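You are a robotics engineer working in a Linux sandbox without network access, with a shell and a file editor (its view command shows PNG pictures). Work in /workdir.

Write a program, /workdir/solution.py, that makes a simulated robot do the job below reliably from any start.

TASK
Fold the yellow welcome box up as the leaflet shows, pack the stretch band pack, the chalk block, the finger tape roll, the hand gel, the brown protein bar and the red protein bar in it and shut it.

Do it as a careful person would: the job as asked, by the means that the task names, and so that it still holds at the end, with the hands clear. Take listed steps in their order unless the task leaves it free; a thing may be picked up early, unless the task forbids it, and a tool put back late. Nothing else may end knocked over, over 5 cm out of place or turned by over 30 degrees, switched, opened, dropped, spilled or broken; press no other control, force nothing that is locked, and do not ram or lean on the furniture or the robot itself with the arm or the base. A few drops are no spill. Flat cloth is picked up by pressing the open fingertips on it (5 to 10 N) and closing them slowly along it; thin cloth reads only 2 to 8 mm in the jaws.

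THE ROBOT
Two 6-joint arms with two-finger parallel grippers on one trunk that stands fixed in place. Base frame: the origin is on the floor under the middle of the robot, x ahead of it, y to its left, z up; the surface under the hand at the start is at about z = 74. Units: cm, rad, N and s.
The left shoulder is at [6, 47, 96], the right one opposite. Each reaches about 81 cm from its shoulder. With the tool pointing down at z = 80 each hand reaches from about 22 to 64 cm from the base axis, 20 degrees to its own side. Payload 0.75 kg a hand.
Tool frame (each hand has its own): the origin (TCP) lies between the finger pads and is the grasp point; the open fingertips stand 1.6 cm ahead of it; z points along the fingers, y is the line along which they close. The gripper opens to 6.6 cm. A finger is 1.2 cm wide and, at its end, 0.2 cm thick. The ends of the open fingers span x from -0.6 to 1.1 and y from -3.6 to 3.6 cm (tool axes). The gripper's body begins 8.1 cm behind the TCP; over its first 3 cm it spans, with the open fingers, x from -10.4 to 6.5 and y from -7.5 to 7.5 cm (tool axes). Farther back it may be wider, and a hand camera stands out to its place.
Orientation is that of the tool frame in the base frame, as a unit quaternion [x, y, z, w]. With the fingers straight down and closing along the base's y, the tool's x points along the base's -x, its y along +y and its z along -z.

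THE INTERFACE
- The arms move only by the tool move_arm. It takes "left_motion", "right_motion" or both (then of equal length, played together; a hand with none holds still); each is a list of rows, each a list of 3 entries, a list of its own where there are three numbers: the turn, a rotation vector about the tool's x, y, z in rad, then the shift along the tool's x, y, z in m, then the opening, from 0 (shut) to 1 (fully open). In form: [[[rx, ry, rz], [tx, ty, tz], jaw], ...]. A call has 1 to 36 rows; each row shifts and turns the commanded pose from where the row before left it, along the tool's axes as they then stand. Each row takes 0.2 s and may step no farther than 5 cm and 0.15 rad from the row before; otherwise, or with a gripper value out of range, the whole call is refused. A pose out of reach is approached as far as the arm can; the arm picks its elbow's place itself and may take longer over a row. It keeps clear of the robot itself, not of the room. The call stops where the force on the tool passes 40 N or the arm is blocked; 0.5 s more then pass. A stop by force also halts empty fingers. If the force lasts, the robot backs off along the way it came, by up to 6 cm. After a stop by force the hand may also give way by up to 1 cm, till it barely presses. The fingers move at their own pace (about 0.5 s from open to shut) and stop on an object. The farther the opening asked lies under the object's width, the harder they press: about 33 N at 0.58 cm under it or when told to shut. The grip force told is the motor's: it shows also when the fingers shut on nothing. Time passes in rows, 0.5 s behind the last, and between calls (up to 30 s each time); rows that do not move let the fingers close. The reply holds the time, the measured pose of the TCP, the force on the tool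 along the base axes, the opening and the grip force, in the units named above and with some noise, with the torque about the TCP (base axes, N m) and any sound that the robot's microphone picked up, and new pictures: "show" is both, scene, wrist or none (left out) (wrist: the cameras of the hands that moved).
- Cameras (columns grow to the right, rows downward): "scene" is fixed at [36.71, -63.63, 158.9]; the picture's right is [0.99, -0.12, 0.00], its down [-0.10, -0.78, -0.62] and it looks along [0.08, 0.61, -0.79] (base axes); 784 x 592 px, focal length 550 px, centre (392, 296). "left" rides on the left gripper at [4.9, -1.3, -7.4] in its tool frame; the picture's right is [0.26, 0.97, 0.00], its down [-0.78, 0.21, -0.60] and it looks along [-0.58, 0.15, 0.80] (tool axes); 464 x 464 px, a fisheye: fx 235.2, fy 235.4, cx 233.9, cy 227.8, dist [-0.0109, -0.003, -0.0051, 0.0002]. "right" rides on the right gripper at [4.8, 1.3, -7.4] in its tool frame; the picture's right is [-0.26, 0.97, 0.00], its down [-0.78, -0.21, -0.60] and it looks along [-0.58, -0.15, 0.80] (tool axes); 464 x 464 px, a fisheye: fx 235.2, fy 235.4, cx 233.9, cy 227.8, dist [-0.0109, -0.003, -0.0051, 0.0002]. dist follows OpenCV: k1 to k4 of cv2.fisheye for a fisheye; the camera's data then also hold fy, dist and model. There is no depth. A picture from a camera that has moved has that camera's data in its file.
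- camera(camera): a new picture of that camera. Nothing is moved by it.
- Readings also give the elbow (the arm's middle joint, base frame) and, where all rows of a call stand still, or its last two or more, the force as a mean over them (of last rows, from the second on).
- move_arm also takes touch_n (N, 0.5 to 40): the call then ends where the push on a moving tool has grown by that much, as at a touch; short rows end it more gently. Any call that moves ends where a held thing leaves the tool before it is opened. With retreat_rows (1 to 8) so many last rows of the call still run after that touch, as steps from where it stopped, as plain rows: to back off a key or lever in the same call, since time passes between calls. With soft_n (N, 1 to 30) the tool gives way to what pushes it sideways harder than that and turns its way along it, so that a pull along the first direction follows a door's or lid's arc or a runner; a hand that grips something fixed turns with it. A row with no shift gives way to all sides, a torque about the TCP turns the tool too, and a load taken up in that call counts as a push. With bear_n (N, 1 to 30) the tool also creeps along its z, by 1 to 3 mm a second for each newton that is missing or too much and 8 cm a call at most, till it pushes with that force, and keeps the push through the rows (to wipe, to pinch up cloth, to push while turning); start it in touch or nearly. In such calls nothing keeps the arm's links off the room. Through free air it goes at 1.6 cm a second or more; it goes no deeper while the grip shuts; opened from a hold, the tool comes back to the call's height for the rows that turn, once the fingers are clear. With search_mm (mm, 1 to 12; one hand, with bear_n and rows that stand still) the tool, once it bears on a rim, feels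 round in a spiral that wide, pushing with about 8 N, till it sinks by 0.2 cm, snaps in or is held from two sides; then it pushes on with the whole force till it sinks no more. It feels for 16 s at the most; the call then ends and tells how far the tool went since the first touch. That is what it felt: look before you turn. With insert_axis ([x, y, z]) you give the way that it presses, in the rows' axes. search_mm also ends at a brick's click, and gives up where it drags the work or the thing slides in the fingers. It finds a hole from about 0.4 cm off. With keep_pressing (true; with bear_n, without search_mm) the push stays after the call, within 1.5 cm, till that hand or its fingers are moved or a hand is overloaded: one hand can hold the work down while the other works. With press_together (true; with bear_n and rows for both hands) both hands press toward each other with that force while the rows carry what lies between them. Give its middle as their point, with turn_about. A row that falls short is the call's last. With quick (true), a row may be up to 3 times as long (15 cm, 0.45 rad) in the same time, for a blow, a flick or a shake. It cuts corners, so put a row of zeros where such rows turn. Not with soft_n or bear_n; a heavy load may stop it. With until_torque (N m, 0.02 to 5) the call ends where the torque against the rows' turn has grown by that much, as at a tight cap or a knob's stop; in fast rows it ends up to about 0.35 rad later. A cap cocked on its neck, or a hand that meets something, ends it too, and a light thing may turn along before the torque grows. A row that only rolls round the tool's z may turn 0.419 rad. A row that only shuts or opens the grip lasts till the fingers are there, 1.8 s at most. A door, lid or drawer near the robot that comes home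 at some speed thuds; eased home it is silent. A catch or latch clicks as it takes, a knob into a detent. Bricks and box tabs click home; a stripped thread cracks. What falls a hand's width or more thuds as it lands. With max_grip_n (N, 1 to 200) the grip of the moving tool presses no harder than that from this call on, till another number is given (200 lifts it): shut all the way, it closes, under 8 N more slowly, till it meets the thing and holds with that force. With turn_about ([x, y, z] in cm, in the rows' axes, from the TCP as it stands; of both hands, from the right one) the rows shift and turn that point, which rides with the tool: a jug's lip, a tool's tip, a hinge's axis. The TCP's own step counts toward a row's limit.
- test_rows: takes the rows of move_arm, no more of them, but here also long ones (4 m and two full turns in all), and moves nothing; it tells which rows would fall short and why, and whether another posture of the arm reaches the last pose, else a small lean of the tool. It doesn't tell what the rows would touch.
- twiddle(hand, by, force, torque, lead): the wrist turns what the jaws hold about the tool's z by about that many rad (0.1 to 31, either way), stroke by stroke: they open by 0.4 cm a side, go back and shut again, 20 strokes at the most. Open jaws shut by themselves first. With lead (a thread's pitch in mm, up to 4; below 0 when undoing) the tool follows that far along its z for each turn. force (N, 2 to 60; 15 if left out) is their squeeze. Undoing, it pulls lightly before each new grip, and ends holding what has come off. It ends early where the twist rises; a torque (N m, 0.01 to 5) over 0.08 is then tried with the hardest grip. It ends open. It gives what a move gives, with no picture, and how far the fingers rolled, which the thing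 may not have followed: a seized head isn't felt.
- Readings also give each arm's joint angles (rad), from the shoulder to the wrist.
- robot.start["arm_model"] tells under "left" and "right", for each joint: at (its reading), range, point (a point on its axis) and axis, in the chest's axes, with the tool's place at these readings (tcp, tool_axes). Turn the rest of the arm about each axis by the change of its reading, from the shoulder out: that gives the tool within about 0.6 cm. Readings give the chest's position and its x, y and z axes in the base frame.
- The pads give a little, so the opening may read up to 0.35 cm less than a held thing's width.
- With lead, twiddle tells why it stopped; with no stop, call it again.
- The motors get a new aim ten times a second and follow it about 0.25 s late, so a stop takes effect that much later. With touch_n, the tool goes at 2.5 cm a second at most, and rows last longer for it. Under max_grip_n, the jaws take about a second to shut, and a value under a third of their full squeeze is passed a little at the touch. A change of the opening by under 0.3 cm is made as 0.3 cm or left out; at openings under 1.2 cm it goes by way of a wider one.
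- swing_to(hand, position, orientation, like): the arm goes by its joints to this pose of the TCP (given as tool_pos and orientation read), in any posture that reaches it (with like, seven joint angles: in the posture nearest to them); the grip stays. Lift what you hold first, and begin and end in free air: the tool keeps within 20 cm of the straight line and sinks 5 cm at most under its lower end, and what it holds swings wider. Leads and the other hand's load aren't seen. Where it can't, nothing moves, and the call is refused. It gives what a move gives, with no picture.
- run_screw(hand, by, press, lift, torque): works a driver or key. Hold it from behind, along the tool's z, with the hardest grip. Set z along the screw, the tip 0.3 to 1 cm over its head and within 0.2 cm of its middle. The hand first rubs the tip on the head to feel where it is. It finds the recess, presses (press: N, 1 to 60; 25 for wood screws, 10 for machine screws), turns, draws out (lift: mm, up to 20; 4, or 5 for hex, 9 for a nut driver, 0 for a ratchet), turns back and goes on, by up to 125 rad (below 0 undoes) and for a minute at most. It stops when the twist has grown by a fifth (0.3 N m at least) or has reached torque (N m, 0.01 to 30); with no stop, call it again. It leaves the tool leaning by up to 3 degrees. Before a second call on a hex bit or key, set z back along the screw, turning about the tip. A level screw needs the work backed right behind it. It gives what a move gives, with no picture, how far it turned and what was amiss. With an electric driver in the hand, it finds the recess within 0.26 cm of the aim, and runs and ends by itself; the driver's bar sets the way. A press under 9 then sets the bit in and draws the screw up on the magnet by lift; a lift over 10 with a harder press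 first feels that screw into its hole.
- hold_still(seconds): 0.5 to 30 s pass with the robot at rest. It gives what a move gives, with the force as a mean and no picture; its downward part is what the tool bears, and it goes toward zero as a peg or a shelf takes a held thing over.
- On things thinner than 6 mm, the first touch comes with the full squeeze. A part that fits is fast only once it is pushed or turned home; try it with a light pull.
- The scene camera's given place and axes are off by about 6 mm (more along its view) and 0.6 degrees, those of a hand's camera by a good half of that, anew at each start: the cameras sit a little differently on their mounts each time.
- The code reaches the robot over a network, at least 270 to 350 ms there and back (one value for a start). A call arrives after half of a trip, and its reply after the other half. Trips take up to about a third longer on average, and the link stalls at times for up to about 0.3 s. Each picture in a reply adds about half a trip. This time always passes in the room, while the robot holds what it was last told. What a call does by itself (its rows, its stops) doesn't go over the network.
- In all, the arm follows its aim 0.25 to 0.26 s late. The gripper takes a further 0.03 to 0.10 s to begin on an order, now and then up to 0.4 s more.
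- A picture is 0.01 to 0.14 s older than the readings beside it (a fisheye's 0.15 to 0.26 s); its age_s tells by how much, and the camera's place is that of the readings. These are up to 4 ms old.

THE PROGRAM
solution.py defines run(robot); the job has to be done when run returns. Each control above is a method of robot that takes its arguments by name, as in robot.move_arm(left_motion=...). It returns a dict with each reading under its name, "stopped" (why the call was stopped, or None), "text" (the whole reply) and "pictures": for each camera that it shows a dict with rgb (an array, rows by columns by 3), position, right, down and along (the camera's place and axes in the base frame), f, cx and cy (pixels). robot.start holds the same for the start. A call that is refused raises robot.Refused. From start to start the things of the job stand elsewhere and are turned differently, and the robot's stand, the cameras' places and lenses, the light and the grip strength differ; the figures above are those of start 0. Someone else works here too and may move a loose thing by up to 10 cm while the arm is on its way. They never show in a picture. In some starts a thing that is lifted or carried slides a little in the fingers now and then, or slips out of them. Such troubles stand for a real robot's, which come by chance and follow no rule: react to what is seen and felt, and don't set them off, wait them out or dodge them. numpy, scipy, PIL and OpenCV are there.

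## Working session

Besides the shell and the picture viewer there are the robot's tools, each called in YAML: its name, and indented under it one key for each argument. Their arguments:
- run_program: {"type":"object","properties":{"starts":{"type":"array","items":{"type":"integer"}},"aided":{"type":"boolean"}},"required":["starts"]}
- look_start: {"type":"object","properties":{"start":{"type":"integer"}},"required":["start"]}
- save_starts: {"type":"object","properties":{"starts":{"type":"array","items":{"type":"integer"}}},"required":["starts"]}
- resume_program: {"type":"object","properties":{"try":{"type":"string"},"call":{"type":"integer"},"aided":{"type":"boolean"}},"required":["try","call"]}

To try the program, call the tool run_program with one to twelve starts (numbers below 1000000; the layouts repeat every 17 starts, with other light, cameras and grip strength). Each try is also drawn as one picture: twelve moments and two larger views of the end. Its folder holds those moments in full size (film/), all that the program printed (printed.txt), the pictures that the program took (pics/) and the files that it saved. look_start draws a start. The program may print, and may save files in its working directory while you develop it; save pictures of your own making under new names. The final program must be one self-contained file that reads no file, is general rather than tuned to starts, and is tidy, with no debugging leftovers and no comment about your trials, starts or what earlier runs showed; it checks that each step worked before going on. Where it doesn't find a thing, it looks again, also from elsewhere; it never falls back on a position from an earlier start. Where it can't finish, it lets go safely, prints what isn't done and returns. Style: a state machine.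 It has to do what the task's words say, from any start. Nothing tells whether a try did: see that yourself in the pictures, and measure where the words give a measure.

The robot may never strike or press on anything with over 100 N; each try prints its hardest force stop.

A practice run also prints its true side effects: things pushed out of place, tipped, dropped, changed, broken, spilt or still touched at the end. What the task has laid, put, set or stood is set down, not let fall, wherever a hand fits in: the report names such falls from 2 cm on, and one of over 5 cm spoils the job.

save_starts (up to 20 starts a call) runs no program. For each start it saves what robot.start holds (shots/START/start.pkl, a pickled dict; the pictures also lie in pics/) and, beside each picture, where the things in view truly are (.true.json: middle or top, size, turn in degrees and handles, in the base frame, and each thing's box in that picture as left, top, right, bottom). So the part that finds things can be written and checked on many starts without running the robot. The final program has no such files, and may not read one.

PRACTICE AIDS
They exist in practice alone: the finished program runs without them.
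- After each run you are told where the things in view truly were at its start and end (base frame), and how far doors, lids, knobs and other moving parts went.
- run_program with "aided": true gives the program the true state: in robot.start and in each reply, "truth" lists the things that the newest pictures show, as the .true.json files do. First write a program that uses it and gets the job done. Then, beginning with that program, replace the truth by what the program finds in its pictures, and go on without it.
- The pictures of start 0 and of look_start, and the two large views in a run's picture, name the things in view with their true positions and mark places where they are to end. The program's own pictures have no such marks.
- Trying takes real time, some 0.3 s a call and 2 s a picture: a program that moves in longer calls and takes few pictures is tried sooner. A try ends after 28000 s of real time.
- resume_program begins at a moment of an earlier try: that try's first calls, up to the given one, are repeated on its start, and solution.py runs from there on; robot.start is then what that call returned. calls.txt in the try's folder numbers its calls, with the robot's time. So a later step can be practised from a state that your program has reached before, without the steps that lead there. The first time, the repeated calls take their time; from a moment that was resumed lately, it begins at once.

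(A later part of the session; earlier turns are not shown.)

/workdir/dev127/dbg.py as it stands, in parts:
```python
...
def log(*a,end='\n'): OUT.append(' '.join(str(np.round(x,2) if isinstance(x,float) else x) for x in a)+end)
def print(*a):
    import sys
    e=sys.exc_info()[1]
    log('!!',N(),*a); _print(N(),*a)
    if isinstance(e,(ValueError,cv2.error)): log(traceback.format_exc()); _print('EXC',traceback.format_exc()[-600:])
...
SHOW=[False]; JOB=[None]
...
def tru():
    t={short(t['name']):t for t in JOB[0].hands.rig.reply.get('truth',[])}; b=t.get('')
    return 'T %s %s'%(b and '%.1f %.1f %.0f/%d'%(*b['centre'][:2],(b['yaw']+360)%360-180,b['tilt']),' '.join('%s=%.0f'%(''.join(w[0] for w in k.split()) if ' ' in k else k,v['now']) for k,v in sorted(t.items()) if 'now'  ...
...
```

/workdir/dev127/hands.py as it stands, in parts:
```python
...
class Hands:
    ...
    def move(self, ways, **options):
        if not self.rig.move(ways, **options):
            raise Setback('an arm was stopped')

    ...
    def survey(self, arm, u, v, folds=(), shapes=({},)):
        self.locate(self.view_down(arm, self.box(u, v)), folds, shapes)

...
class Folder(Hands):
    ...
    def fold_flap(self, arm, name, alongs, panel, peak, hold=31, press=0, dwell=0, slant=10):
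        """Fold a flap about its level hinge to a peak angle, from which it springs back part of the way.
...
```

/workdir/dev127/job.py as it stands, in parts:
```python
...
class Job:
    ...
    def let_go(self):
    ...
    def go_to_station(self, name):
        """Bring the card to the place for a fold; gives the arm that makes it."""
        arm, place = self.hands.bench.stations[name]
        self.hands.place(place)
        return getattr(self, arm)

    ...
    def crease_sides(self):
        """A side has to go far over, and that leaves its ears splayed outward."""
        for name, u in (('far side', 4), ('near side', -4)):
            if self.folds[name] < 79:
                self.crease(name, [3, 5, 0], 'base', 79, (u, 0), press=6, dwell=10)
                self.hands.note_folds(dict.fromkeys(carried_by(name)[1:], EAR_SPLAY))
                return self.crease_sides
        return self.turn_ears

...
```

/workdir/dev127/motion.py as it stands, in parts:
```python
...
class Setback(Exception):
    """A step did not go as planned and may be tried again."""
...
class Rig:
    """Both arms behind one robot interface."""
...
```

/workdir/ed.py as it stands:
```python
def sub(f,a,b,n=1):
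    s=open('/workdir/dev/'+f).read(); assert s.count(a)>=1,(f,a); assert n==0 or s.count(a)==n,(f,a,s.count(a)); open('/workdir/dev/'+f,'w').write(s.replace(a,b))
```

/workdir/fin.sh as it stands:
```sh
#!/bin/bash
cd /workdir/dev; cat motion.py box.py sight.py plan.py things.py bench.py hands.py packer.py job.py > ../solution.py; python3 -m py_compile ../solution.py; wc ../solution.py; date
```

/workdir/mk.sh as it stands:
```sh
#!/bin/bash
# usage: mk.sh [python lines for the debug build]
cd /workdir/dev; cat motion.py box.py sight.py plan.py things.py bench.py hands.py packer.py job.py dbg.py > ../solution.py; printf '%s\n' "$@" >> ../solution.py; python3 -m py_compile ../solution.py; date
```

resume_program:
  try: "127_start188"
  call: 141
  aided: true

```text
start 188: the program ran to its end; ended at 578 s after 58 calls; force stops 0; side effects: none; picture: runs/129_start188/film.png
truly, at the start (base frame, cm): yellow welcome box middle [39.5, -3.4, 74.1], turned -168.0 degrees; stretch band pack middle [46.1, 37.8, 75.0], turned -4.0 degrees; yellow welcome box inside top [39.6, -3.6, 74.3], turned -168.0 degrees; chalk block middle [45.5, 25.7, 75.1], turned -115.0 degrees; finger tape roll middle [57.6, 28.9, 75.2], turned -113.0 degrees; hand gel middle [54.5, 21.0, 75.0], turned 3.0 degrees; brown protein bar middle [34.0, 22.1, 74.9], turned 14.0 degrees; red protein bar middle [34.3, 32.2, 74.9], turned -16.0 degrees; dumbbell bar middle [36.5, 52.0, 76.1], turned 89.0 degrees; large red plate middle [56.5, 49.3, 80.3], turned 0.0 degrees; yellow welcome box right side middle [26.4, -6.3, 74.1], turned to 0.0 degrees (shut 90.0, open 0.0); star collar middle [45.5, 46.0, 74.9], turned -56.0 degrees; medium green plate middle [56.5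, 44.9, 79.6], turned 0.0 degrees; large red plate middle [56.5, 53.7, 80.3], turned 0.0 degrees; small yellow plate middle [56.5, 40.5, 78.6], turned 0.0 degrees; yellow welcome box right front ear middle [24.0, 4.7, 74.1], turned to -0.0 degrees (shut 90.0, open 0.0)
truly, at the end (base frame, cm): yellow welcome box middle [43.7, -5.5, 74.1], turned 160.0 degrees; stretch band pack middle [46.1, 37.8, 75.0], turned -4.0 degrees; yellow welcome box inside top [43.6, -5.7, 74.3], turned 160.0 degrees; chalk block middle [45.5, 25.7, 75.1], turned -115.0 degrees; finger tape roll middle [57.6, 28.9, 75.2], turned -113.0 degrees; hand gel middle [54.5, 21.0, 75.0], turned 3.0 degrees; brown protein bar middle [34.0, 22.1, 74.9], turned 14.0 degrees; red protein bar middle [34.3, 32.2, 74.9], turned -16.0 degrees; yellow welcome box right back ear middle [33.7, -10.8, 76.8], turned to 89.2 degrees (shut 90.0, open 0.0); yellow welcome box right side middle [33.7, -1.9, 76.9], turned to 91.9 degrees (shut 90.0, open 0.0); yellow welcome box left back ear middle [48.2, -16.0, 77.0], turned to 88.6 degrees (shut 90.0, open 0.0); yellow welcome box right front ear middle [39.3, 5.0, 76.8], turned to 88.6 degrees (shut 90.0, open 0.0); yellow welcome box back wall middle [39.8, -16.3, 74.2], turned to 0.0 degrees (shut 90.0, open 0.0); yellow welcome box left side middle [53.8, -9.1, 76.9], turned to 88.9 degrees (shut 90.0, open 0.0); yellow welcome box left front ear middle [53.8, -0.2, 77.0], turned to 88.6 degrees (shut 90.0, open 0.0); yellow welcome box front wall middle [47.5, 5.3, 74.2], turned to 0.1 degrees (shut 90.0, open 0.0)
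truly, parts that move: yellow welcome box right side turns from 90 (shut) to 0 (open) degrees: 0 at the start, 0 to 153.6 on the way, 91.9 at the end; yellow welcome box right front ear turns from 90 (shut) to 0 (open) degrees: -0 at the start, -54.3 to 149.6 on the way, 88.6 at the end; yellow welcome box right lid wing turns from 90 (shut) to 0 (open) degrees: 0 at the start, 0 to 0.6 on the way, 0.6 at the end; yellow welcome box lid turns from 90 (shut) to 0 (open) degrees: 0 at the start, 0 to 0.1 on the way, 0 at the end; yellow welcome box lid flap turns from 90 (shut) to 0 (open) degrees: 0 at the start, 0 to 0.6 on the way, 0.6 at the end; yellow welcome box right back ear turns from 90 (shut) to 0 (open) degrees: 0 at the start, -54.3 to 150.6 on the way, 89.2 at the end; yellow welcome box back wall turns from 90 (shut) to 0 (open) degrees: -0 at the start, -0.1 to 0.1 on the way, 0 at the end; yellow welcome box left lid wing turns from 90 (shut) to 0 (open) degrees: 0 at the start, 0 to 0.5 on the way, 0.5 at the end
```

```bash
cd /workdir && cut -c1-200 runs/129_start188/dbg.txt | sed -n 1,70p
```

```text
#141   choose drag [10, 30] [2.06] 0.0s
#141   choose drag [10, -30] [3.74] 0.0s
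#145   V [40.71 -4.79] 13.3 q 0.72 0.18 0.12 0.21 0.08 0.7 {} T 40.6 -4.5 14/0 ffe=89 nfe=89
#146 drag l d [0.06 0.14 0.09] F [-4.  5.  2.] op 0.00 r d [ 0.04 -0.4   0.05] F [-6. -3.  3.] op 0.00 
#147 drag l d [0.09 0.11 0.3 ] F [-4.  7. 16.] op 0.00 r d [ 0.16 -0.35  0.29] F [-7. -4. 17.] op 0.00 
#148 drag l d [-0.2  -0.11  0.14] F [-10.   3.  11.] op 0.00 r d [-0.28  0.05 -0.01] F [8. 5. 5.] op 0.00 
#149 drag l d [ 0.02  0.08 -0.07] F [ 7. -7. -2.] op 0.00 r d [-0.02  0.1  -0.18] F [-0. -1. -4.] op 0.00 
#151   V [44.1 -5.3] -19.8 q 0.99 {} T 44.2 -4.9 -20/0 fbe=89 ffe=89 nbe=89 nfe=89 rim=1
#151   choose drag [10, -30] [1.81] 0.0s
#151   choose drag [10, -30] [3.74] 0.0s
#154   V [44.39 -5.28] -20.6 q 0.95 {} T 44.2 -4.9 -20/0 ffe=89 nfe=89 rim=1
#155 drag l d [-0.02  0.27 -0.07] F [-6.  7.  2.] op 0.00 r d [ 0.04 -0.19  0.13] F [-5. -2.  2.] op 0.00 
#156 drag l d [0.2  0.08 0.32] F [-5.  4. 14.] op 0.00 r d [ 0.21 -0.13  0.22] F [-5. -3. 13.] op 0.00 
#157 drag l d [-0.36  0.18  0.1 ] F [10. -5.  6.] op 0.00 r d [-0.18 -0.02  0.08] F [7. 3. 8.] op 0.00 
#158 drag l d [-0.1  -0.24 -0.1 ] F [ 6. -7. -2.] op 0.00 r d [-0.01  0.25 -0.09] F [-1.  1. -4.] op 0.00 
#160   V [41.17 -4.78] -18.0 q 0.99 {} T 41.3 -4.5 -18/0 fbe=89 ffe=89 nbe=89 nfe=89 rim=1
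#160   choose drag [10, -30] [1.63] 0.0s
#160   choose drag [10, -30] [3.74] 0.0s
#163   V [41.44 -4.81] -18.5 q 0.95 {} T 41.3 -4.5 -18/0 ffe=89 nfe=89 rim=1
#164 drag l d [-0.2   0.12  0.01] F [-6.  7.  1.] op 0.00 r d [ 0.22 -0.2   0.04] F [-4. -3.  2.] op 0.00 
#165 drag l d [-0.08 -0.02  0.31] F [-5.  7. 17.] op 0.00 r d [ 0.3  -0.16  0.17] F [-4. -3. 16.] op 0.00 
#166 drag l d [0.23 0.15 0.09] F [-10.   6.  13.] op 0.00 r d [0.35 0.04 0.14] F [-8. -2. 14.] op 0.00 
#167 drag l d [ 0.15  0.21 -0.18] F [ 6. -7. -2.] op 0.00 r d [ 0.22  0.02 -0.07] F [-0.  0. -3.] op 0.00 
#169   V [43.01 -4.84] -18.3 q 0.99 {} T 43.1 -4.5 -18/0 fbe=89 ffe=89 nbe=89 nfe=89
#169   choose set_to_work [3, 10, 40, 1, 28, 22, -30, -15] [4.26 1.75] 3.1s
#172 set_to_work l d [-0.1  -0.1   0.37] F [ 4. -3. 26.] op 0.00 T 43.1 -4.6 -18/0 fbe=89 ffe=89 fs=88 nbe=89 nfe=89 ns=90
#173 set_to_work l d [-0.11 -0.1   0.37] F [ 3. -3. 30.] op 0.00 T 43.1 -4.6 -18/0 fbe=89 ffe=89 fs=88 nbe=89 nfe=89 ns=90
#174   V [43.45 -4.86] -19.0 q 0.93 {} T 43.1 -4.6 -18/0 fbe=89 ffe=89 fs=88 nbe=89 nfe=89 ns=90
#175 fold_flap r d [-0.07 -0.03 -0.03] F [-8. -4.  1.] op 6.59 T 43.1 -4.6 -18/0 fbe=89 ffe=89 fs=88 nbe=89 nfe=89 ns=90
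#176 fold_flap r d [ 2.6  -1.36  1.2 ] F [12.  0.  8.] op 6.59 T 43.0 -4.7 -19/0 fbe=89 ffe=89 fs=92 nbe=89 nfe=89 ns=90
#177 fold_flap r d [ 2.5  -1.45  0.89] F [19.  0. 11.] op 6.59 T 42.9 -4.7 -19/0 fbe=89 ffe=89 fs=92 nbe=89 nfe=89 ns=90
#179 fold_flap r d [ 0.02 -0.12 -0.07] F [-8. -5.  2.] op 6.59 T 42.7 -4.7 -20/0 fbe=89 ffe=89 fs=89 nbe=89 nfe=89 ns=90
#184   V [43.08 -4.91] -20.2 q 0.99 0.98 {'far side': 92} T 42.8 -4.8 -20/0 fbe=89 ffe=89 fs=89 nfe=89 ns=90
#184   choose set_to_work [3, 10, 35, 1, 43, 22, 90, 0] [4.36 2.03] 11.8s
#187 set_to_work r d [ 0.17 -0.24  0.2 ] F [-2. -1. 23.] op 0.00 T 42.8 -4.8 -20/0 fbe=89 ffe=89 fs=89 nbe=89 nfe=89 ns=90
#188 set_to_work r d [ 0.16 -0.23  0.19] F [ 1.  1. 30.] op 0.00 T 42.8 -4.8 -20/0 fbe=89 ffe=89 fs=89 nbe=89 nfe=89 ns=90
#189   V [43.3  -5.24] -20.3 q 0.81 {} T 42.8 -4.8 -20/0 fbe=89 ffe=89 fs=89 nbe=89 nfe=89 ns=90
#190 fold_flap l d [-0.14 -0.04  0.04] F [-3.  4.  3.] op 6.56 T 42.8 -4.8 -20/0 fbe=89 ffe=89 fs=89 nbe=89 nfe=89 ns=90
#191 fold_flap l d [-3.15 -0.81 -0.03] F [-23.  18.  18.] op 6.62 T 43.6 -5.6 -20/0 fbe=89 ffe=89 fs=89 nbe=89 nfe=89 ns=92
#192 fold_flap l d [-3.19 -0.93 -0.34] F [-20.  13.  17.] op 6.62 T 43.6 -5.7 -20/0 fbe=89 ffe=89 fs=89 nbe=89 nfe=89 ns=92
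#194 fold_flap l d [-0.14 -0.1  -0.04] F [ 5. -7. -3.] op 6.56 T 43.7 -5.7 -20/0 fbe=89 ffe=89 fs=89 nbe=89 nfe=89 ns=92
#199   V [43.75 -5.81] -20.6 q 0.98 0.97 {'near side': 96} T 43.7 -5.5 -20/0 fbe=89 ffe=89 fs=89 nbe=89 nfe=89 ns=92
```

```bash
cd /workdir && cat > dev/y2.py <<'EOF'
RESUME=('127_start188','crease_sides')
def SCRIPT(job):
    h=job.hands
    name,u='far side',4
    arm=job.go_to_station(name)
    wait=Rig.wait
    def long(self,s):
        while s>0: wait(self,min(s,30)); s-=30
    Rig.wait=long
    for dwell in (1,10,60,180,1,1):
        SHOW[0]='scene'
        try: h.fold_flap(arm,name,[3,5,0],'base',93,dwell=dwell)
        except Setback as e: print(e); job.let_go()
        h.survey(arm,u,0,[name]); log('DWELL',dwell,tru())
        SHOW[0]=False
    h.rig.wait(60); h.survey(arm,u,0,[name]); log('DWELL after',tru())
EOF
./mk.sh "$(cat dev/y2.py)"
```

```text
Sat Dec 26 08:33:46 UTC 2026
```

resume_program:
  try: "127_start188"
  call: 23
  aided: true

```text
start 188: the program ran to its end; ended at 618 s after 120 calls; force stops 0; side effects: wb box is still touched; picture: runs/130_start188/film.png
truly, at the start (base frame, cm): yellow welcome box middle [39.5, -3.4, 74.1], turned -168.0 degrees; stretch band pack middle [46.1, 37.8, 75.0], turned -4.0 degrees; yellow welcome box inside top [39.6, -3.6, 74.3], turned -168.0 degrees; chalk block middle [45.5, 25.7, 75.1], turned -115.0 degrees; finger tape roll middle [57.6, 28.9, 75.2], turned -113.0 degrees; hand gel middle [54.5, 21.0, 75.0], turned 3.0 degrees; brown protein bar middle [34.0, 22.1, 74.9], turned 14.0 degrees; red protein bar middle [34.3, 32.2, 74.9], turned -16.0 degrees; dumbbell bar middle [36.5, 52.0, 76.1], turned 89.0 degrees; large red plate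 middle [56.5, 49.3, 80.3], turned 0.0 degrees; yellow welcome box right side middle [26.4, -6.3, 74.1], turned to 0.0 degrees (shut 90.0, open 0.0); star collar middle [45.5, 46.0, 74.9], turned -56.0 degrees; medium green plate middle [56.5, 44.9, 79.6], turned 0.0 degrees; large red plate middle [56.5, 53.7, 80.3], turned 0.0 degrees; small yellow plate middle [56.5, 40.5, 78.6], turned 0.0 degrees; yellow welcome box right front ear middle [24.0, 4.7, 74.1], turned to -0.0 degrees (shut 90.0, open 0.0)
truly, at the end (base frame, cm): yellow welcome box middle [42.1, -5.0, 74.1], turned 162.0 degrees; stretch band pack middle [46.1, 37.8, 75.0], turned -4.0 degrees; yellow welcome box inside top [42.0, -5.2, 74.3], turned 162.0 degrees; chalk block middle [45.5, 25.7, 75.1], turned -115.0 degrees; finger tape roll middle [57.6, 28.9, 75.2], turned -113.0 degrees; hand gel middle [54.5, 21.0, 75.0], turned 3.0 degrees; brown protein bar middle [34.0, 22.1, 74.9], turned 14.0 degrees; red protein bar middle [34.3, 32.2, 74.9], turned -16.0 degrees; yellow welcome box right side middle [29.3, -0.9, 74.2], turned to 0.3 degrees (shut 90.0, open 0.0); yellow welcome box back wall middle [38.6, -15.9, 74.1], turned to 0.1 degrees (shut 90.0, open 0.0); yellow welcome box right back ear middle [25.9, -11.6, 74.2], turned to 0.3 degrees (shut 90.0, open 0.0); yellow welcome box left side middle [53.7, -8.8, 76.4], turned to 54.8 degrees (shut 90.0, open 0.0); yellow welcome box left front ear middle [57.2, 2.0, 76.4], turned to 0.1 degrees (shut 90.0, open 0.0); yellow welcome box front wall middle [45.6, 5.9, 74.2], turned to -0.0 degrees (shut 90.0, open 0.0); yellow welcome box right front ear middle [32.8, 9.8, 74.2], turned to 0.0 degrees (shut 90.0, open 0.0); yellow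 welcome box wall top middle [46.6, 8.8, 74.2], turned to 0.4 degrees (shut 90.0, open 0.0)
truly, parts that move: yellow welcome box right side turns from 90 (shut) to 0 (open) degrees: 0 at the start, 0 to 0.3 on the way, 0.3 at the end; yellow welcome box right front ear turns from 90 (shut) to 0 (open) degrees: -0 at the start, -0 to 0.1 on the way, 0 at the end; yellow welcome box right lid wing turns from 90 (shut) to 0 (open) degrees: 0 at the start, 0 to 0.5 on the way, 0.5 at the end; yellow welcome box lid turns from 90 (shut) to 0 (open) degrees: 0 at the start, 0 to 0.1 on the way, 0 at the end; yellow welcome box lid flap turns from 90 (shut) to 0 (open) degrees: 0 at the start, 0 to 0.6 on the way, 0.6 at the end; yellow welcome box right back ear turns from 90 (shut) to 0 (open) degrees: 0 at the start, 0 to 0.3 on the way, 0.3 at the end; yellow welcome box back wall turns from 90 (shut) to 0 (open) degrees: -0 at the start, -0.1 to 0.1 on the way, 0.1 at the end; yellow welcome box left lid wing turns from 90 (shut) to 0 (open) degrees: 0 at the start, 0 to 0.3 on the way, 0.3 at the end
```

```bash
cd /workdir && grep -E "DWELL|fold_flap|!!" runs/130_start188/dbg.txt | cut -c1-150
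```

```text
#62 fold_flap r d [ 0.11 -0.55 -0.01] F [-9. -6.  9.] op 6.56 T 42.2 -4.9 -18/0 fs=16
#63 fold_flap r d [-0.22  0.08  0.12] F [11.  4. -1.] op 6.59 T 42.2 -4.9 -18/0 fs=94
#65 fold_flap r d [-0.05 -0.27 -0.01] F [-9. -6.  2.] op 6.59 T 42.2 -4.9 -18/0 fs=51
DWELL 1 T 42.2 -4.9 -18/0 fs=51
#75 fold_flap r d [-0.29 -0.14 -0.22] F [-11.  -8.   1.] op 6.59 T 42.2 -4.9 -18/0 fs=51
#76 fold_flap r d [-0.21 -0.02 -0.13] F [13.  5. -3.] op 6.59 T 42.2 -4.9 -18/0 fs=91
#78 fold_flap r d [-0.08 -0.2  -0.04] F [-11.  -7.   1.] op 6.59 T 42.2 -4.9 -18/0 fs=54
DWELL 10 T 42.2 -4.9 -18/0 fs=54
#88 fold_flap r d [-0.23 -0.03 -0.08] F [-11.  -8.   2.] op 6.59 T 42.3 -5.0 -18/0 fs=54
#89 fold_flap r d [-0.11 -0.   -0.01] F [14.  6. -2.] op 6.59 T 42.3 -5.0 -18/0 fs=90
#92 fold_flap r d [-0.12 -0.17 -0.06] F [-11.  -7.   2.] op 6.59 T 42.2 -5.0 -18/0 fs=54
DWELL 60 T 42.2 -5.0 -18/0 fs=54
#102 fold_flap r d [-0.26 -0.09 -0.13] F [-11.  -7.   1.] op 6.59 T 42.2 -5.0 -18/0 fs=54
#103 fold_flap r d [-0.27  0.07 -0.12] F [14.  6. -3.] op 6.59 T 42.2 -5.0 -18/0 fs=92
#110 fold_flap r d [-0.18 -0.18 -0.1 ] F [-10.  -7.   2.] op 6.59 T 42.1 -4.9 -18/0 fs=55
DWELL 180 T 42.1 -4.9 -18/0 fs=55
#120 fold_flap r d [-0.12 -0.01  0.1 ] F [-6. -3.  1.] op 6.59 T 42.1 -5.0 -18/0 fs=55
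#121 fold_flap r d [-0.16  0.   -0.04] F [13.  6. -3.] op 6.59 T 42.1 -5.0 -18/0 fs=90
#123 fold_flap r d [-0.06 -0.23 -0.1 ] F [-10.  -7.   2.] op 6.59 T 42.1 -5.0 -18/0 fs=55
DWELL 1 T 42.1 -5.0 -18/0 fs=55
#133 fold_flap r d [-0.24 -0.09 -0.15] F [-9. -8.  1.] op 6.59 T 42.1 -5.0 -18/0 fs=55
#134 fold_flap r d [-0.05 -0.08 -0.04] F [12.  6. -1.] op 6.59 T 42.1 -5.0 -18/0 fs=88
#136 fold_flap r d [-0.07 -0.17 -0.13] F [-10.  -6.   2.] op 6.59 T 42.1 -5.0 -18/0 fs=55
DWELL 1 T 42.1 -5.0 -18/0 fs=55
DWELL after T 42.1 -5.0 -18/0 fs=55
```

```bash
cd /workdir && python3 - <<'EOF'
from ed import sub
sub('dev/job.py','''        """A side has to go far over, and that leaves its ears splayed outward."""''','''        """A side stays up only if it goes far over, which turned-in ears would block; so the sides are creased first."""''')
sub('dev/hands.py','''            raise Setback('an arm was stopped')''','''            raise Setback(f"an arm was stopped: {self.rig.reply['stopped'] or 'a pose is out of reach'}")''')
EOF
for f in runs/12[0-7]_*/dbg.txt; do grep -H -B3 "STOP" $f | grep -v "^--" | cut -c6-200; done | head -70
```

```text
123_start183/dbg.txt-#483 pick_up l d [ 0.15 -0.14  0.25] F [-4.  1.  2.] op 4.58 
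123_start183/dbg.txt-#484 pick_up l d [ 0.25 -0.19  0.27] F [-4.  1.  4.] op 4.58 
123_start183/dbg.txt-#485 pick_up l d [ 0.39 -0.15  0.29] F [-3.  1.  2.] op 3.07 
123_start183/dbg.txt:!! #486 STOP stopped in row 10 (left hand): the held thing left the tool; the commanded pose is now the measured one
123_start185/dbg.txt-#184   V [40.04 -4.92] 12.1 q 0.87 {} T 40.6 -4.8 12/0 fbe=90 fs=88 inner=15 nbe=90 nfe=89 ns=90 rim=2
123_start185/dbg.txt-#185 roll_front l d [0.   0.1  0.09] F [-4.  4.  2.] op 0.00 
123_start185/dbg.txt-#187 roll_front l d [ 0.21  0.13 -0.11] F [-3.  6. 12.] op 2.26 
123_start185/dbg.txt:!! #189 STOP stopped in row 4 (left hand): the held thing left the tool; the commanded pose is now the measured one
123_start57/dbg.txt-#155   choose drag [10, -30] [2.76] 0.0s
123_start57/dbg.txt-#157   V [ 27.84 -27.69] -50.7 q 0.99 {} T 27.8 -27.5 -50/0 
123_start57/dbg.txt-#158 drag r d [0.06 0.05 0.2 ] F [-3. -3.  2.] op 0.00 
123_start57/dbg.txt:!! #159 STOP stopped in row 4 (right hand): the force on the tool passed its limit at 40 N (the readings are from after the stop); the commande
123_start74/dbg.txt-#575 pick_up l d [-0.03 -0.25  0.04] F [-14.   4.   2.] op 6.11 
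123_start74/dbg.txt-#576 pick_up l d [ 0.09 -0.24  0.15] F [-11.   4.   3.] op 6.11 
123_start74/dbg.txt-#577 pick_up l d [ 0.3  -0.26  0.1 ] F [ 1. -1.  2.] op 4.56 
123_start74/dbg.txt:!! #578 STOP stopped in row 5 (left hand): the held thing left the tool; the commanded pose is now the measured one
125_start23/dbg.txt-#473   V [ 53.23 -16.72] -104.9 q 0.99 {} T 53.4 -16.2 -104/0 fbe=88 nbe=88 ns=89 tuck=66
125_start23/dbg.txt-#474 start_flap r d [0.12 0.12 0.33] F [-3. -3.  1.] op 6.60 
125_start23/dbg.txt-#476 start_flap r d [-0.22 -0.08 -0.05] F [ 1. -2. 17.] op 6.60 
125_start23/dbg.txt:!! #477 STOP stopped in row 3 (right hand): the force on the tool passed its limit at 40 N (the readings are from after the stop); the commande
125_start23/dbg.txt-#489   V [ 53.22 -16.74] -104.9 q 0.97 {} T 53.4 -16.2 -104/0 fbe=88 nbe=88 ns=89 tuck=66
125_start23/dbg.txt-#490 start_flap r d [0.06 0.2  0.41] F [-3. -2.  2.] op 6.60 
125_start23/dbg.txt-#492 start_flap r d [-0.18 -0.16 -0.03] F [-3. -2. 18.] op 6.60 
125_start23/dbg.txt:!! #493 STOP stopped in row 3 (right hand): the force on the tool passed its limit at 40 N (the readings are from after the stop); the commande
125_start23/dbg.txt-#652 pick_up r d [ 0.18 -0.23  0.11] F [-2.  1.  2.] op 3.34 
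125_start23/dbg.txt-!! #654 pack: the right hand is not where it was sent
125_start23/dbg.txt-#655 let_go r d [ 0.29 -1.08  6.67] F [-5. -6. -0.] op 3.34 
125_start23/dbg.txt:!! #658 STOP stopped in row 28 (right hand): the arm was blocked (hand on something outside); the commanded pose is now the measured one
125_start23/dbg.txt-!! #658 pack: an arm was stopped
125_start23/dbg.txt-#659 let_go r d [ 0.11  0.08 -0.  ] F [-15.   2.  -1.] op 3.35 
125_start23/dbg.txt:!! #662 STOP stopped in row 10 (right hand): the force on the tool passed its limit at 52 N (the readings are from after the stop); the command
125_start23/dbg.txt-#744 pick_up l d [-0.14 -0.03  0.04] F [-10.   4.   0.] op 4.55 
125_start23/dbg.txt-#745 pick_up l d [-0.08 -0.06  0.  ] F [-8.  4.  2.] op 4.55 
125_start23/dbg.txt-#746 pick_up l d [ 0.06 -0.09 -0.01] F [-3.  1.  2.] op 3.07 
125_start23/dbg.txt:!! #747 STOP stopped in row 5 (left hand): the held thing left the tool; the commanded pose is now the measured one
125_start74/dbg.txt-#81 pick_up l d [-0.13  0.03  0.07] F [-7. 10.  1.] op 4.59 
125_start74/dbg.txt-#82 pick_up l d [-0.02 -0.08  0.2 ] F [-4.  5.  2.] op 4.59 
125_start74/dbg.txt-#83 pick_up l d [ 0.12 -0.14  0.08] F [-0. -0.  2.] op 3.07 
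125_start74/dbg.txt:!! #84 STOP stopped in row 7 (left hand): the held thing left the tool; the commanded pose is now the measured one
125_start74/dbg.txt-#107 pick_up l d [0.04 0.21 0.08] F [-5.  6.  2.] op 4.59 
125_start74/dbg.txt-#108 pick_up l d [ 0.05  0.2  -0.03] F [-4.  6.  2.] op 4.59 
125_start74/dbg.txt-#109 pick_up l d [0.09 0.04 0.01] F [-4.  6.  2.] op 3.07 
125_start74/dbg.txt:!! #110 STOP stopped in row 6 (left hand): the held thing left the tool; the commanded pose is now the measured one
125_start91/dbg.txt-#430 start_flap r d [ 0.07 -0.02 -0.  ] F [-1. -1.  2.] op 6.56 
125_start91/dbg.txt-#431 start_flap r d [0.1  0.04 0.12] F [-2. -3. 13.] op 6.59 
125_start91/dbg.txt-#432 start_flap r d [-0.32 -0.9  -0.05] F [-13. -20.  22.] op 6.59 
125_start91/dbg.txt:!! #433 STOP stopped in row 6 (right hand): the force on the tool passed its limit at 40 N (the readings are from after the stop); the commande
127_start125/dbg.txt-#140 pick_up l d [-0.    0.36 -0.14] F [-8.  7.  2.] op 6.07 
127_start125/dbg.txt-#141 pick_up l d [0.04 0.24 0.08] F [-4.  3.  3.] op 6.07 
127_start125/dbg.txt-#142 pick_up l d [ 0.01  0.22 -0.  ] F [-5.  4.  2.] op 4.52 
127_start125/dbg.txt:!! #143 STOP stopped in row 5 (left hand): the held thing left the tool; the commanded pose is now the measured oneTraceback (most recent call last):
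  File "<stdin>", line 2, in <module>
  File "/workdir/ed.py", line 2, in sub
    s=open('/workdir/dev/'+f).read(); assert s.count(a)>=1,(f,a); assert n==0 or s.count(a)==n,(f,a,s.count(a)); open('/workdir/dev/'+f,'w').write(s.replace(a,b))
      ~~~~^^^^^^^^^^^^^^^^^^^
FileNotFoundError: [Errno 2] No such file or directory: '/workdir/dev/dev/job.py'
```

```bash
cd /workdir && python3 - <<'EOF'
from ed import sub
sub('job.py','''        """A side has to go far over, and that leaves its ears splayed outward."""''','''        """A side stays up only if it goes far over, which turned-in ears would block; so the sides are creased first."""''')
sub('hands.py','''            raise Setback('an arm was stopped')''','''            raise Setback(f"an arm was stopped: {self.rig.reply['stopped'] or 'a pose is out of reach'}")''')
EOF
for r in 127_start23 127_start40 127_start57 127_start125 125_start91 125_start23 127_start188 127_start190; do echo $r; awk '/MARK crease_lid_flaps/{on=1} /MARK raise_back/{on=0} on' runs/$r/dbg.txt | grep -E "start_flap|STOP|choose set_to" | cut -c1-100 | sed 's/ op .*//; s/start_flap//' | tr '\n' ';' | sed 's/;\(#[0-9]*   choose\)/\n\1/g'; echo; done
```

```text
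127_start23
#422   choose set_to_work [1, 10, 0, 1, 14, 40, 0, 0] [0.67 0.72] 0.8s;#428  r d [0.07 0.17 0.18] F [-4. -3.  3.];#429  r d [0.16 0.32 0.09] F [ 0. -0.  2.];#430  r d [0.05 0.11 0.03] F [-6. -9.  3.];#431  r d [ 0.01  0.07 -0.03] F [-11. -15.   7.];#432  r d [0.35 0.23 0.16] F [-12. -19.   8.];#433  r d [0.08 0.23 0.13] F [ 3.  3. -4.]
#453   choose set_to_work [-1.8, 10, 0, 1, 10, 34, -30, 0] [3.18 1.73] 0.6s;#459  r d [-0.04  0.14  0.17] F [-3. -2.  3.];#460  r d [-0.09  0.18 -0.03] F [-3. -3.  5.];#461  r d [-0.    0.12  0.1 ] F [ -6. -11.   5.];#462  r d [0.07 0.01 0.01] F [-10. -19.  15.];#463  r d [0.09 0.12 0.06] F [ -9. -18.   6.];#464  r d [0.07 0.13 0.18] F [ 3.  3. -4.]
#471   choose set_to_work [1.8, 15, 5, 1, 50, 10, 0, 15] [1.99 1.05] 16.5s;#478  l d [-0.2   0.35 -0.01] F [-4.  6.  2.];#480  l d [ 0.01 -0.01 -0.04] F [-2.  5.  7.];#481  l d [-0.09  0.01  0.01] F [-5. 15.  5.];#482  l d [-0.11  0.03  0.04] F [-2. 22. 15.];#483  l d [ 0.11  0.34 -0.57] F [-4. 25.  5.];#484  l d [ 0.07 -0.16 -0.1 ] F [ 6. -9. -3.];
127_start40
#420   choose set_to_work [1, 10, 0, 1, 14, 34, -90, 0] [0.93 1.44] 1.2s;#426  r d [-0.25  0.27 -0.13] F [-3. -2.  2.];#428  r d [0.29 0.04 0.14] F [-4. -3. 10.];#429  r d [ 0.18 -0.27  0.02] F [ -5. -11.   6.];#430  r d [ 0.16 -0.04  0.02] F [ -9. -15.   8.];#431  r d [0.28 0.09 0.15] F [-11. -18.   8.];#432  r d [-0.06  0.08 -0.05] F [ 4.  2. -2.]
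#452   choose set_to_work [-1.8, 10, 0, 1, 10, 34, -30, 0] [3.18 1.82] 0.5s;#458  r d [-0.27  0.25  0.03] F [-2. -3.  3.];#460  r d [0.17 0.07 0.19] F [-6. -3. 17.];#461  r d [ 0.17 -0.13  0.  ] F [ -6. -13.  11.];#462  r d [ 0.15 -0.04  0.01] F [ -7. -21.  16.];#463  r d [ 0.11 -0.09 -0.18] F [ -8. -20.   6.];#464  r d [-0.25  0.22 -0.1 ] F [ 4.  4. -4.]
#473   choose set_to_work [1.8, 10, 10, 1, 50, 16, 0, 15] [2.12 0.4 ] 16.5s;#479  l d [-0.29  0.14  0.06] F [-3.  8.  2.];#481  l d [-0.13 -0.27  0.12] F [-6.  7.  8.];#482  l d [0.1  0.06 0.05] F [-6. 17.  7.];#483  l d [ 0.04 -0.01  0.07] F [-0. 19. 14.];#484  l d [ 0.18  0.31 -0.47] F [-2. 25.  3.];#485  l d [-0.01  0.03  0.07] F [ 5. -8. -4.];
127_start57
#444   choose set_to_work [1, 10, 0, 1, 14, 40, 0, 0] [0.85 0.72] 1.1s;#450  r d [0.11 0.12 0.19] F [-2. -2.  2.];#451  r d [0.14 0.17 0.07] F [-2. -3.  8.];#452  r d [ 0.13 -0.14 -0.  ] F [ -6. -11.   6.];#453  r d [ 0.02 -0.26 -0.04] F [-16. -22.  23.];#454  r d [ 0.35 -0.08 -0.1 ] F [-11. -20.   8.];#455  r d [0.15 0.1  0.01] F [ 3.  4. -2.]
#475   choose set_to_work [-1.8, 10, 0, 1, 10, 34, -30, 0] [3.18 1.86] 0.5s;#481  r d [-0.02  0.15  0.03] F [-2. -3.  2.];#482  r d [0.05 0.22 0.06] F [-2. -5.  9.];#483  r d [ 0.1  -0.11  0.  ] F [ -6. -13.  11.];#484  r d [ 0.12 -0.02 -0.  ] F [ -9. -18.  20.];#485  r d [ 0.1  -0.11 -0.28] F [ -9. -20.   5.];#486  r d [ 0.03  0.14 -0.1 ] F [ 3.  3. -3.]
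#493   choose set_to_work [1.8, 15, 5, 1, 50, 10, 0, 15] [2.09 0.89] 16.0s;#500  l d [0.18 0.19 0.04] F [-4.  7.  2.];#501  l d [0.07 0.14 0.04] F [-4.  4.  8.];#502  l d [-0.05  0.06  0.01] F [-6. 15.  5.];#503  l d [-0.1   0.04  0.05] F [-3. 22. 16.];#504  l d [ 0.1   0.35 -0.62] F [-5. 25.  4.];#505  l d [ 0.19 -0.02 -0.06] F [ 5. -8. -3.];
127_start125
#454   choose set_to_work [1, 10, 0, 1, 14, 34, -90, 0] [1.06 1.54] 1.3s;#460  r d [0.06 0.16 0.04] F [-1. -2.  2.];#461  r d [0.04 0.29 0.09] F [-2. -4. 10.];#462  r d [0.03 0.05 0.04] F [ -6. -12.   6.];#463  r d [-0.07  0.03  0.01] F [-12. -19.  18.];#464  r d [0.12 0.19 0.19] F [-13. -19.   9.];#465  r d [-0.05  0.39  0.11] F [ 2.  3. -4.]
#486   choose set_to_work [-1.8, 10, 0, 1, 10, 34, -30, 0] [3.18 1.79] 0.4s;#492  r d [-0.21  0.38  0.2 ] F [-3. -3.  2.];#494  r d [0.21 0.07 0.09] F [-2. -2. 10.];#495  r d [ 0.31 -0.05 -0.01] F [ -4. -12.   9.];#496  r d [ 0.24 -0.05 -0.02] F [ -9. -19.  16.];#497  r d [ 0.24 -0.13 -0.2 ] F [-10. -21.   6.];#498  r d [-0.05 -0.02 -0.14] F [ 2.  1. -3.]
#505   choose set_to_work [1.8, 10, 10, 1, 50, 16, 0, 15] [2.05 0.46] 15.9s;#513  l d [0.13 0.13 0.02] F [-4.  6.  2.];#514  l d [ 0.09 -0.03  0.01] F [-0. -1.  7.];#515  l d [0.06 0.02 0.01] F [-5. 16.  6.];#516  l d [-0.02  0.01  0.03] F [-2. 20. 16.];#517  l d [ 0.13  0.29 -0.52] F [-3. 25.  3.];#518  l d [ 0.1  -0.14 -0.01] F [ 5. -8. -4.];
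125_start91
#424   choose set_to_work [1, 10, 0, 1, 14, 40, 0, 0] [0.79 0.72] 1.1s;#430  r d [ 0.07 -0.02 -0.  ] F [-1. -1.  2.];#431  r d [0.1  0.04 0.12] F [-2. -3. 13.];#432  r d [-0.32 -0.9  -0.05] F [-13. -20.  22.];!! #433 STOP stopped in row 6 (right hand): the force on the tool passed its limit at 40 N (the read;#433  r d [0. 0. 0.] F [-0. -0.  4.]
#439   choose set_to_work [1, 10, 0, 1, 14, 34, -90, 0] [1.04 1.45] 1.3s;#445  r d [0.13 0.09 0.18] F [-2. -1.  2.];#446  r d [0.31 0.27 0.13] F [ 1. -2.  5.];#447  r d [ 0.2  -0.12  0.02] F [ -7. -10.   2.];#448  r d [ 0.15 -0.04  0.  ] F [-13. -16.  11.];#449  r d [0.39 0.03 0.08] F [-13. -19.   8.];#450  r d [0.08 0.03 0.06] F [ 4.  3. -3.]
#471   choose set_to_work [-1.8, 10, 0, 1, 10, 34, -30, 0] [3.18 1.88] 0.5s;#477  r d [0.03 0.16 0.12] F [-2. -3.  2.];#478  r d [0.1  0.2  0.16] F [-2. -3. 11.];#479  r d [ 0.14 -0.04  0.  ] F [ -6. -12.   7.];#480  r d [ 0.12 -0.03 -0.03] F [ -8. -19.  13.];#481  r d [ 0.14  0.02 -0.08] F [ -9. -19.   7.];#482  r d [ 0.06  0.07 -0.06] F [ 4.  2. -4.]
#489   choose set_to_work [1.8, 10, 10, 1, 50, 16, 0, 15] [1.92 0.44] 17.3s;#497  l d [-0.15  0.15  0.04] F [-4.  7.  2.];#498  l d [-0.32  0.22 -0.04] F [-4.  6.  8.];#499  l d [-0.18  0.15  0.04] F [-5. 15.  7.];#500  l d [-0.22  0.08  0.07] F [-1. 19. 16.];#501  l d [-0.03  0.48 -0.76] F [-3. 25.  4.];#502  l d [ 0.05 -0.04 -0.07] F [ 6. -7. -3.];
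125_start23
#437   choose set_to_work [1, 10, 0, 1, 14, 34, -90, 0] [0.93 1.53] 1.3s;#443  r d [-0.08  0.11  0.22] F [-3. -3.  2.];#444  r d [-0.05  0.14  0.11] F [-1. -1.  3.];#445  r d [0.11 0.06 0.04] F [-6. -8.  3.];#446  r d [ 0.1   0.01 -0.05] F [ -9. -14.   8.];#447  r d [0.45 0.28 0.29] F [-10. -16.   8.];#448  r d [0.09 0.22 0.06] F [ 2.  2. -3.]
#468   choose set_to_work [-1.8, 10, 0, 1, 10, 34, -30, 0] [3.18 1.86] 0.6s;#474  r d [0.12 0.12 0.33] F [-3. -3.  1.];#476  r d [-0.22 -0.08 -0.05] F [ 1. -2. 17.];!! #477 STOP stopped in row 3 (right hand): the force on the tool passed its limit at 40 N (the read;#477  r d [0. 0. 0.] F [2. 2. 4.]
#484   choose set_to_work [-1.8, 10, 0, 1, 10, 34, -30, 0] [3.18 1.92] 0.6s;#490  r d [0.06 0.2  0.41] F [-3. -2.  2.];#492  r d [-0.18 -0.16 -0.03] F [-3. -2. 18.];!! #493 STOP stopped in row 3 (right hand): the force on the tool passed its limit at 40 N (the read;#493  r d [0. 0. 0.] F [ 2. -1.  4.]
#500   choose set_to_work [-1.8, 10, 0, 1, 10, 34, -30, 0] [3.18 1.92] 0.5s;#506  r d [0.12 0.14 0.  ] F [-3. -4.  3.];#507  r d [0.28 0.4  0.01] F [1. 0. 6.];#508  r d [0.21 0.03 0.04] F [ -6. -11.   5.];#509  r d [ 0.19 -0.04 -0.01] F [ -9. -19.  20.];#510  r d [ 0.23  0.03 -0.11] F [-10. -20.   6.];#511  r d [0.   0.09 0.01] F [ 3.  4. -2.]
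#518   choose set_to_work [1.8, 15, 5, 1, 51, 10, 0, 15] [1.92 1.04] 18.1s;#525  l d [-0.01  0.02 -0.03] F [-4.  7.  3.];#526  l d [ 0.02 -0.18 -0.02] F [-1.  4.  5.];#527  l d [-0.17  0.04 -0.01] F [-5. 15.  6.];#528  l d [-0.16  0.05  0.02] F [-0. 17. 14.];#529  l d [ 0.05  0.26 -0.61] F [-4. 25.  3.];#530  l d [ 0.04 -0.01 -0.2 ] F [ 6. -8. -3.];
127_start188
#201   choose set_to_work [3, 10, 0, 1, 38, 40, -60, -15] [3.18 1.41] 2.9s;#207  r d [ 0.02 -0.02  0.01] F [-4. -3.  2.];#208  r d [ 0.05 -0.06  0.21] F [-8. -6. 15.];#209  r d [ 0.08 -0.07 -0.04] F [ -6. -10.   5.];#210  r d [ 0.09  0.   -0.03] F [ -6. -17.  13.];#211  r d [ 0.02  0.1  -0.05] F [ -8. -19.   5.];#212  r d [ 0.19 -0.01 -0.07] F [ 5.  4. -3.]
#219   choose set_to_work [-1.8, 10, 30, 1, 12, 40, 0, 0] [2.45 1.67] 0.4s;#226  r d [-0.01 -0.   -0.25] F [-7. -4.  3.];#227  r d [0.19 0.07 0.25] F [-8. -5. 10.];#228  r d [ 0.01 -0.03  0.04] F [14.  4. -2.];#229  r d [-0.09 -0.09  0.  ] F [26.  8.  2.];#230  r d [-0.21 -0.16  0.07] F [20.  4.  1.];#231  r d [ 0.1  -0.09 -0.2 ] F [-8. -4.  2.]
#252   choose set_to_work [1.8, 10, 35, 1, 39, 34, -60, 0] [1.58 1.41] 7.8s;#258  r d [ 0.09  0.13 -0.03] F [-2. -4.  3.];#259  r d [0.08 0.08 0.01] F [ -6. -12.  20.];#260  r d [0.06 0.07 0.04] F [-12.  -6.  10.];#261  r d [-0.07  0.03  0.06] F [-22.  -9.  21.];#262  r d [-0.2   0.1  -0.21] F [-22.  -5.   7.];#263  r d [0.23 0.19 0.01] F [ 3.  3. -5.];
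127_start190
#237   choose set_to_work [3, 10, 0, 1, 4, 40, -90, 15] [3.18 1.53] 3.2s;#243  r d [ 0.04 -0.01  0.12] F [-4. -2.  1.];#244  r d [ 0.02 -0.02  0.06] F [-5. -4.  9.];#245  r d [0.   0.08 0.02] F [-5. -8.  4.];#246  r d [ 0.05 -0.01 -0.01] F [ -9. -19.  17.];#247  r d [ 0.2   0.07 -0.  ] F [ -8. -18.   5.];#248  r d [ 0.09  0.07 -0.14] F [ 4.  3. -4.]
#255   choose set_to_work [0, 10, 20, 1, 12, 34, 30, 0] [1.53 1.98] 0.5s;#262  r d [0.02 0.1  0.12] F [2. 1. 2.];#263  r d [-0.07  0.05  0.04] F [-8. -4. 10.];#264  r d [0.02 0.02 0.02] F [17.  6. -3.];#265  r d [-0.18 -0.17  0.01] F [26.  5.  2.];#266  r d [-0.29 -0.28  0.16] F [20.  3.  2.];#267  r d [-0.   -0.19 -0.15] F [-12.  -6.   2.]
#287   choose set_to_work [1.8, 10, 35, 1, 39, 34, -60, 0] [1.36 1.41] 7.6s;#293  r d [ 0.02 -0.02  0.03] F [-3. -3.  3.];#294  r d [-0.02 -0.09 -0.  ] F [-5. -9. 11.];#295  r d [ 0.09 -0.03  0.04] F [-11.  -6.   7.];#296  r d [-0.01 -0.05  0.01] F [-19.  -7.  17.];#297  r d [-0.05 -0.04 -0.2 ] F [-21.  -6.   7.];#298  r d [0.1  0.14 0.09] F [ 4.  3. -3.];
```

```bash
cd /workdir && ./fin.sh && diff solution.py solution_127.py; awk 'length>125' solution.py | wc -l; grep -n "EAR_SPLAY" solution.py; grep -n -i -E "truth|open\(|pickle|debug|start ?[0-9]|trial|layout" solution.py; grep -c "print(" solution.py; cp solution.py solution_131.py
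```

```text
  2155  12851 106684 ../solution.py
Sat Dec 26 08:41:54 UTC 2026
1083c1083
<             raise Setback(f"an arm was stopped: {self.rig.reply['stopped'] or 'a pose is out of reach'}")
---
>             raise Setback('an arm was stopped')
2039c2039
<         """A side stays up only if it goes far over, which turned-in ears would block; so the sides are creased first."""
---
>         """A side has to go far over, and that leaves its ears splayed outward."""
0
1938:EAR_SPLAY = -20.0
2043:                self.hands.note_folds(dict.fromkeys(carried_by(name)[1:], EAR_SPLAY))
3
```

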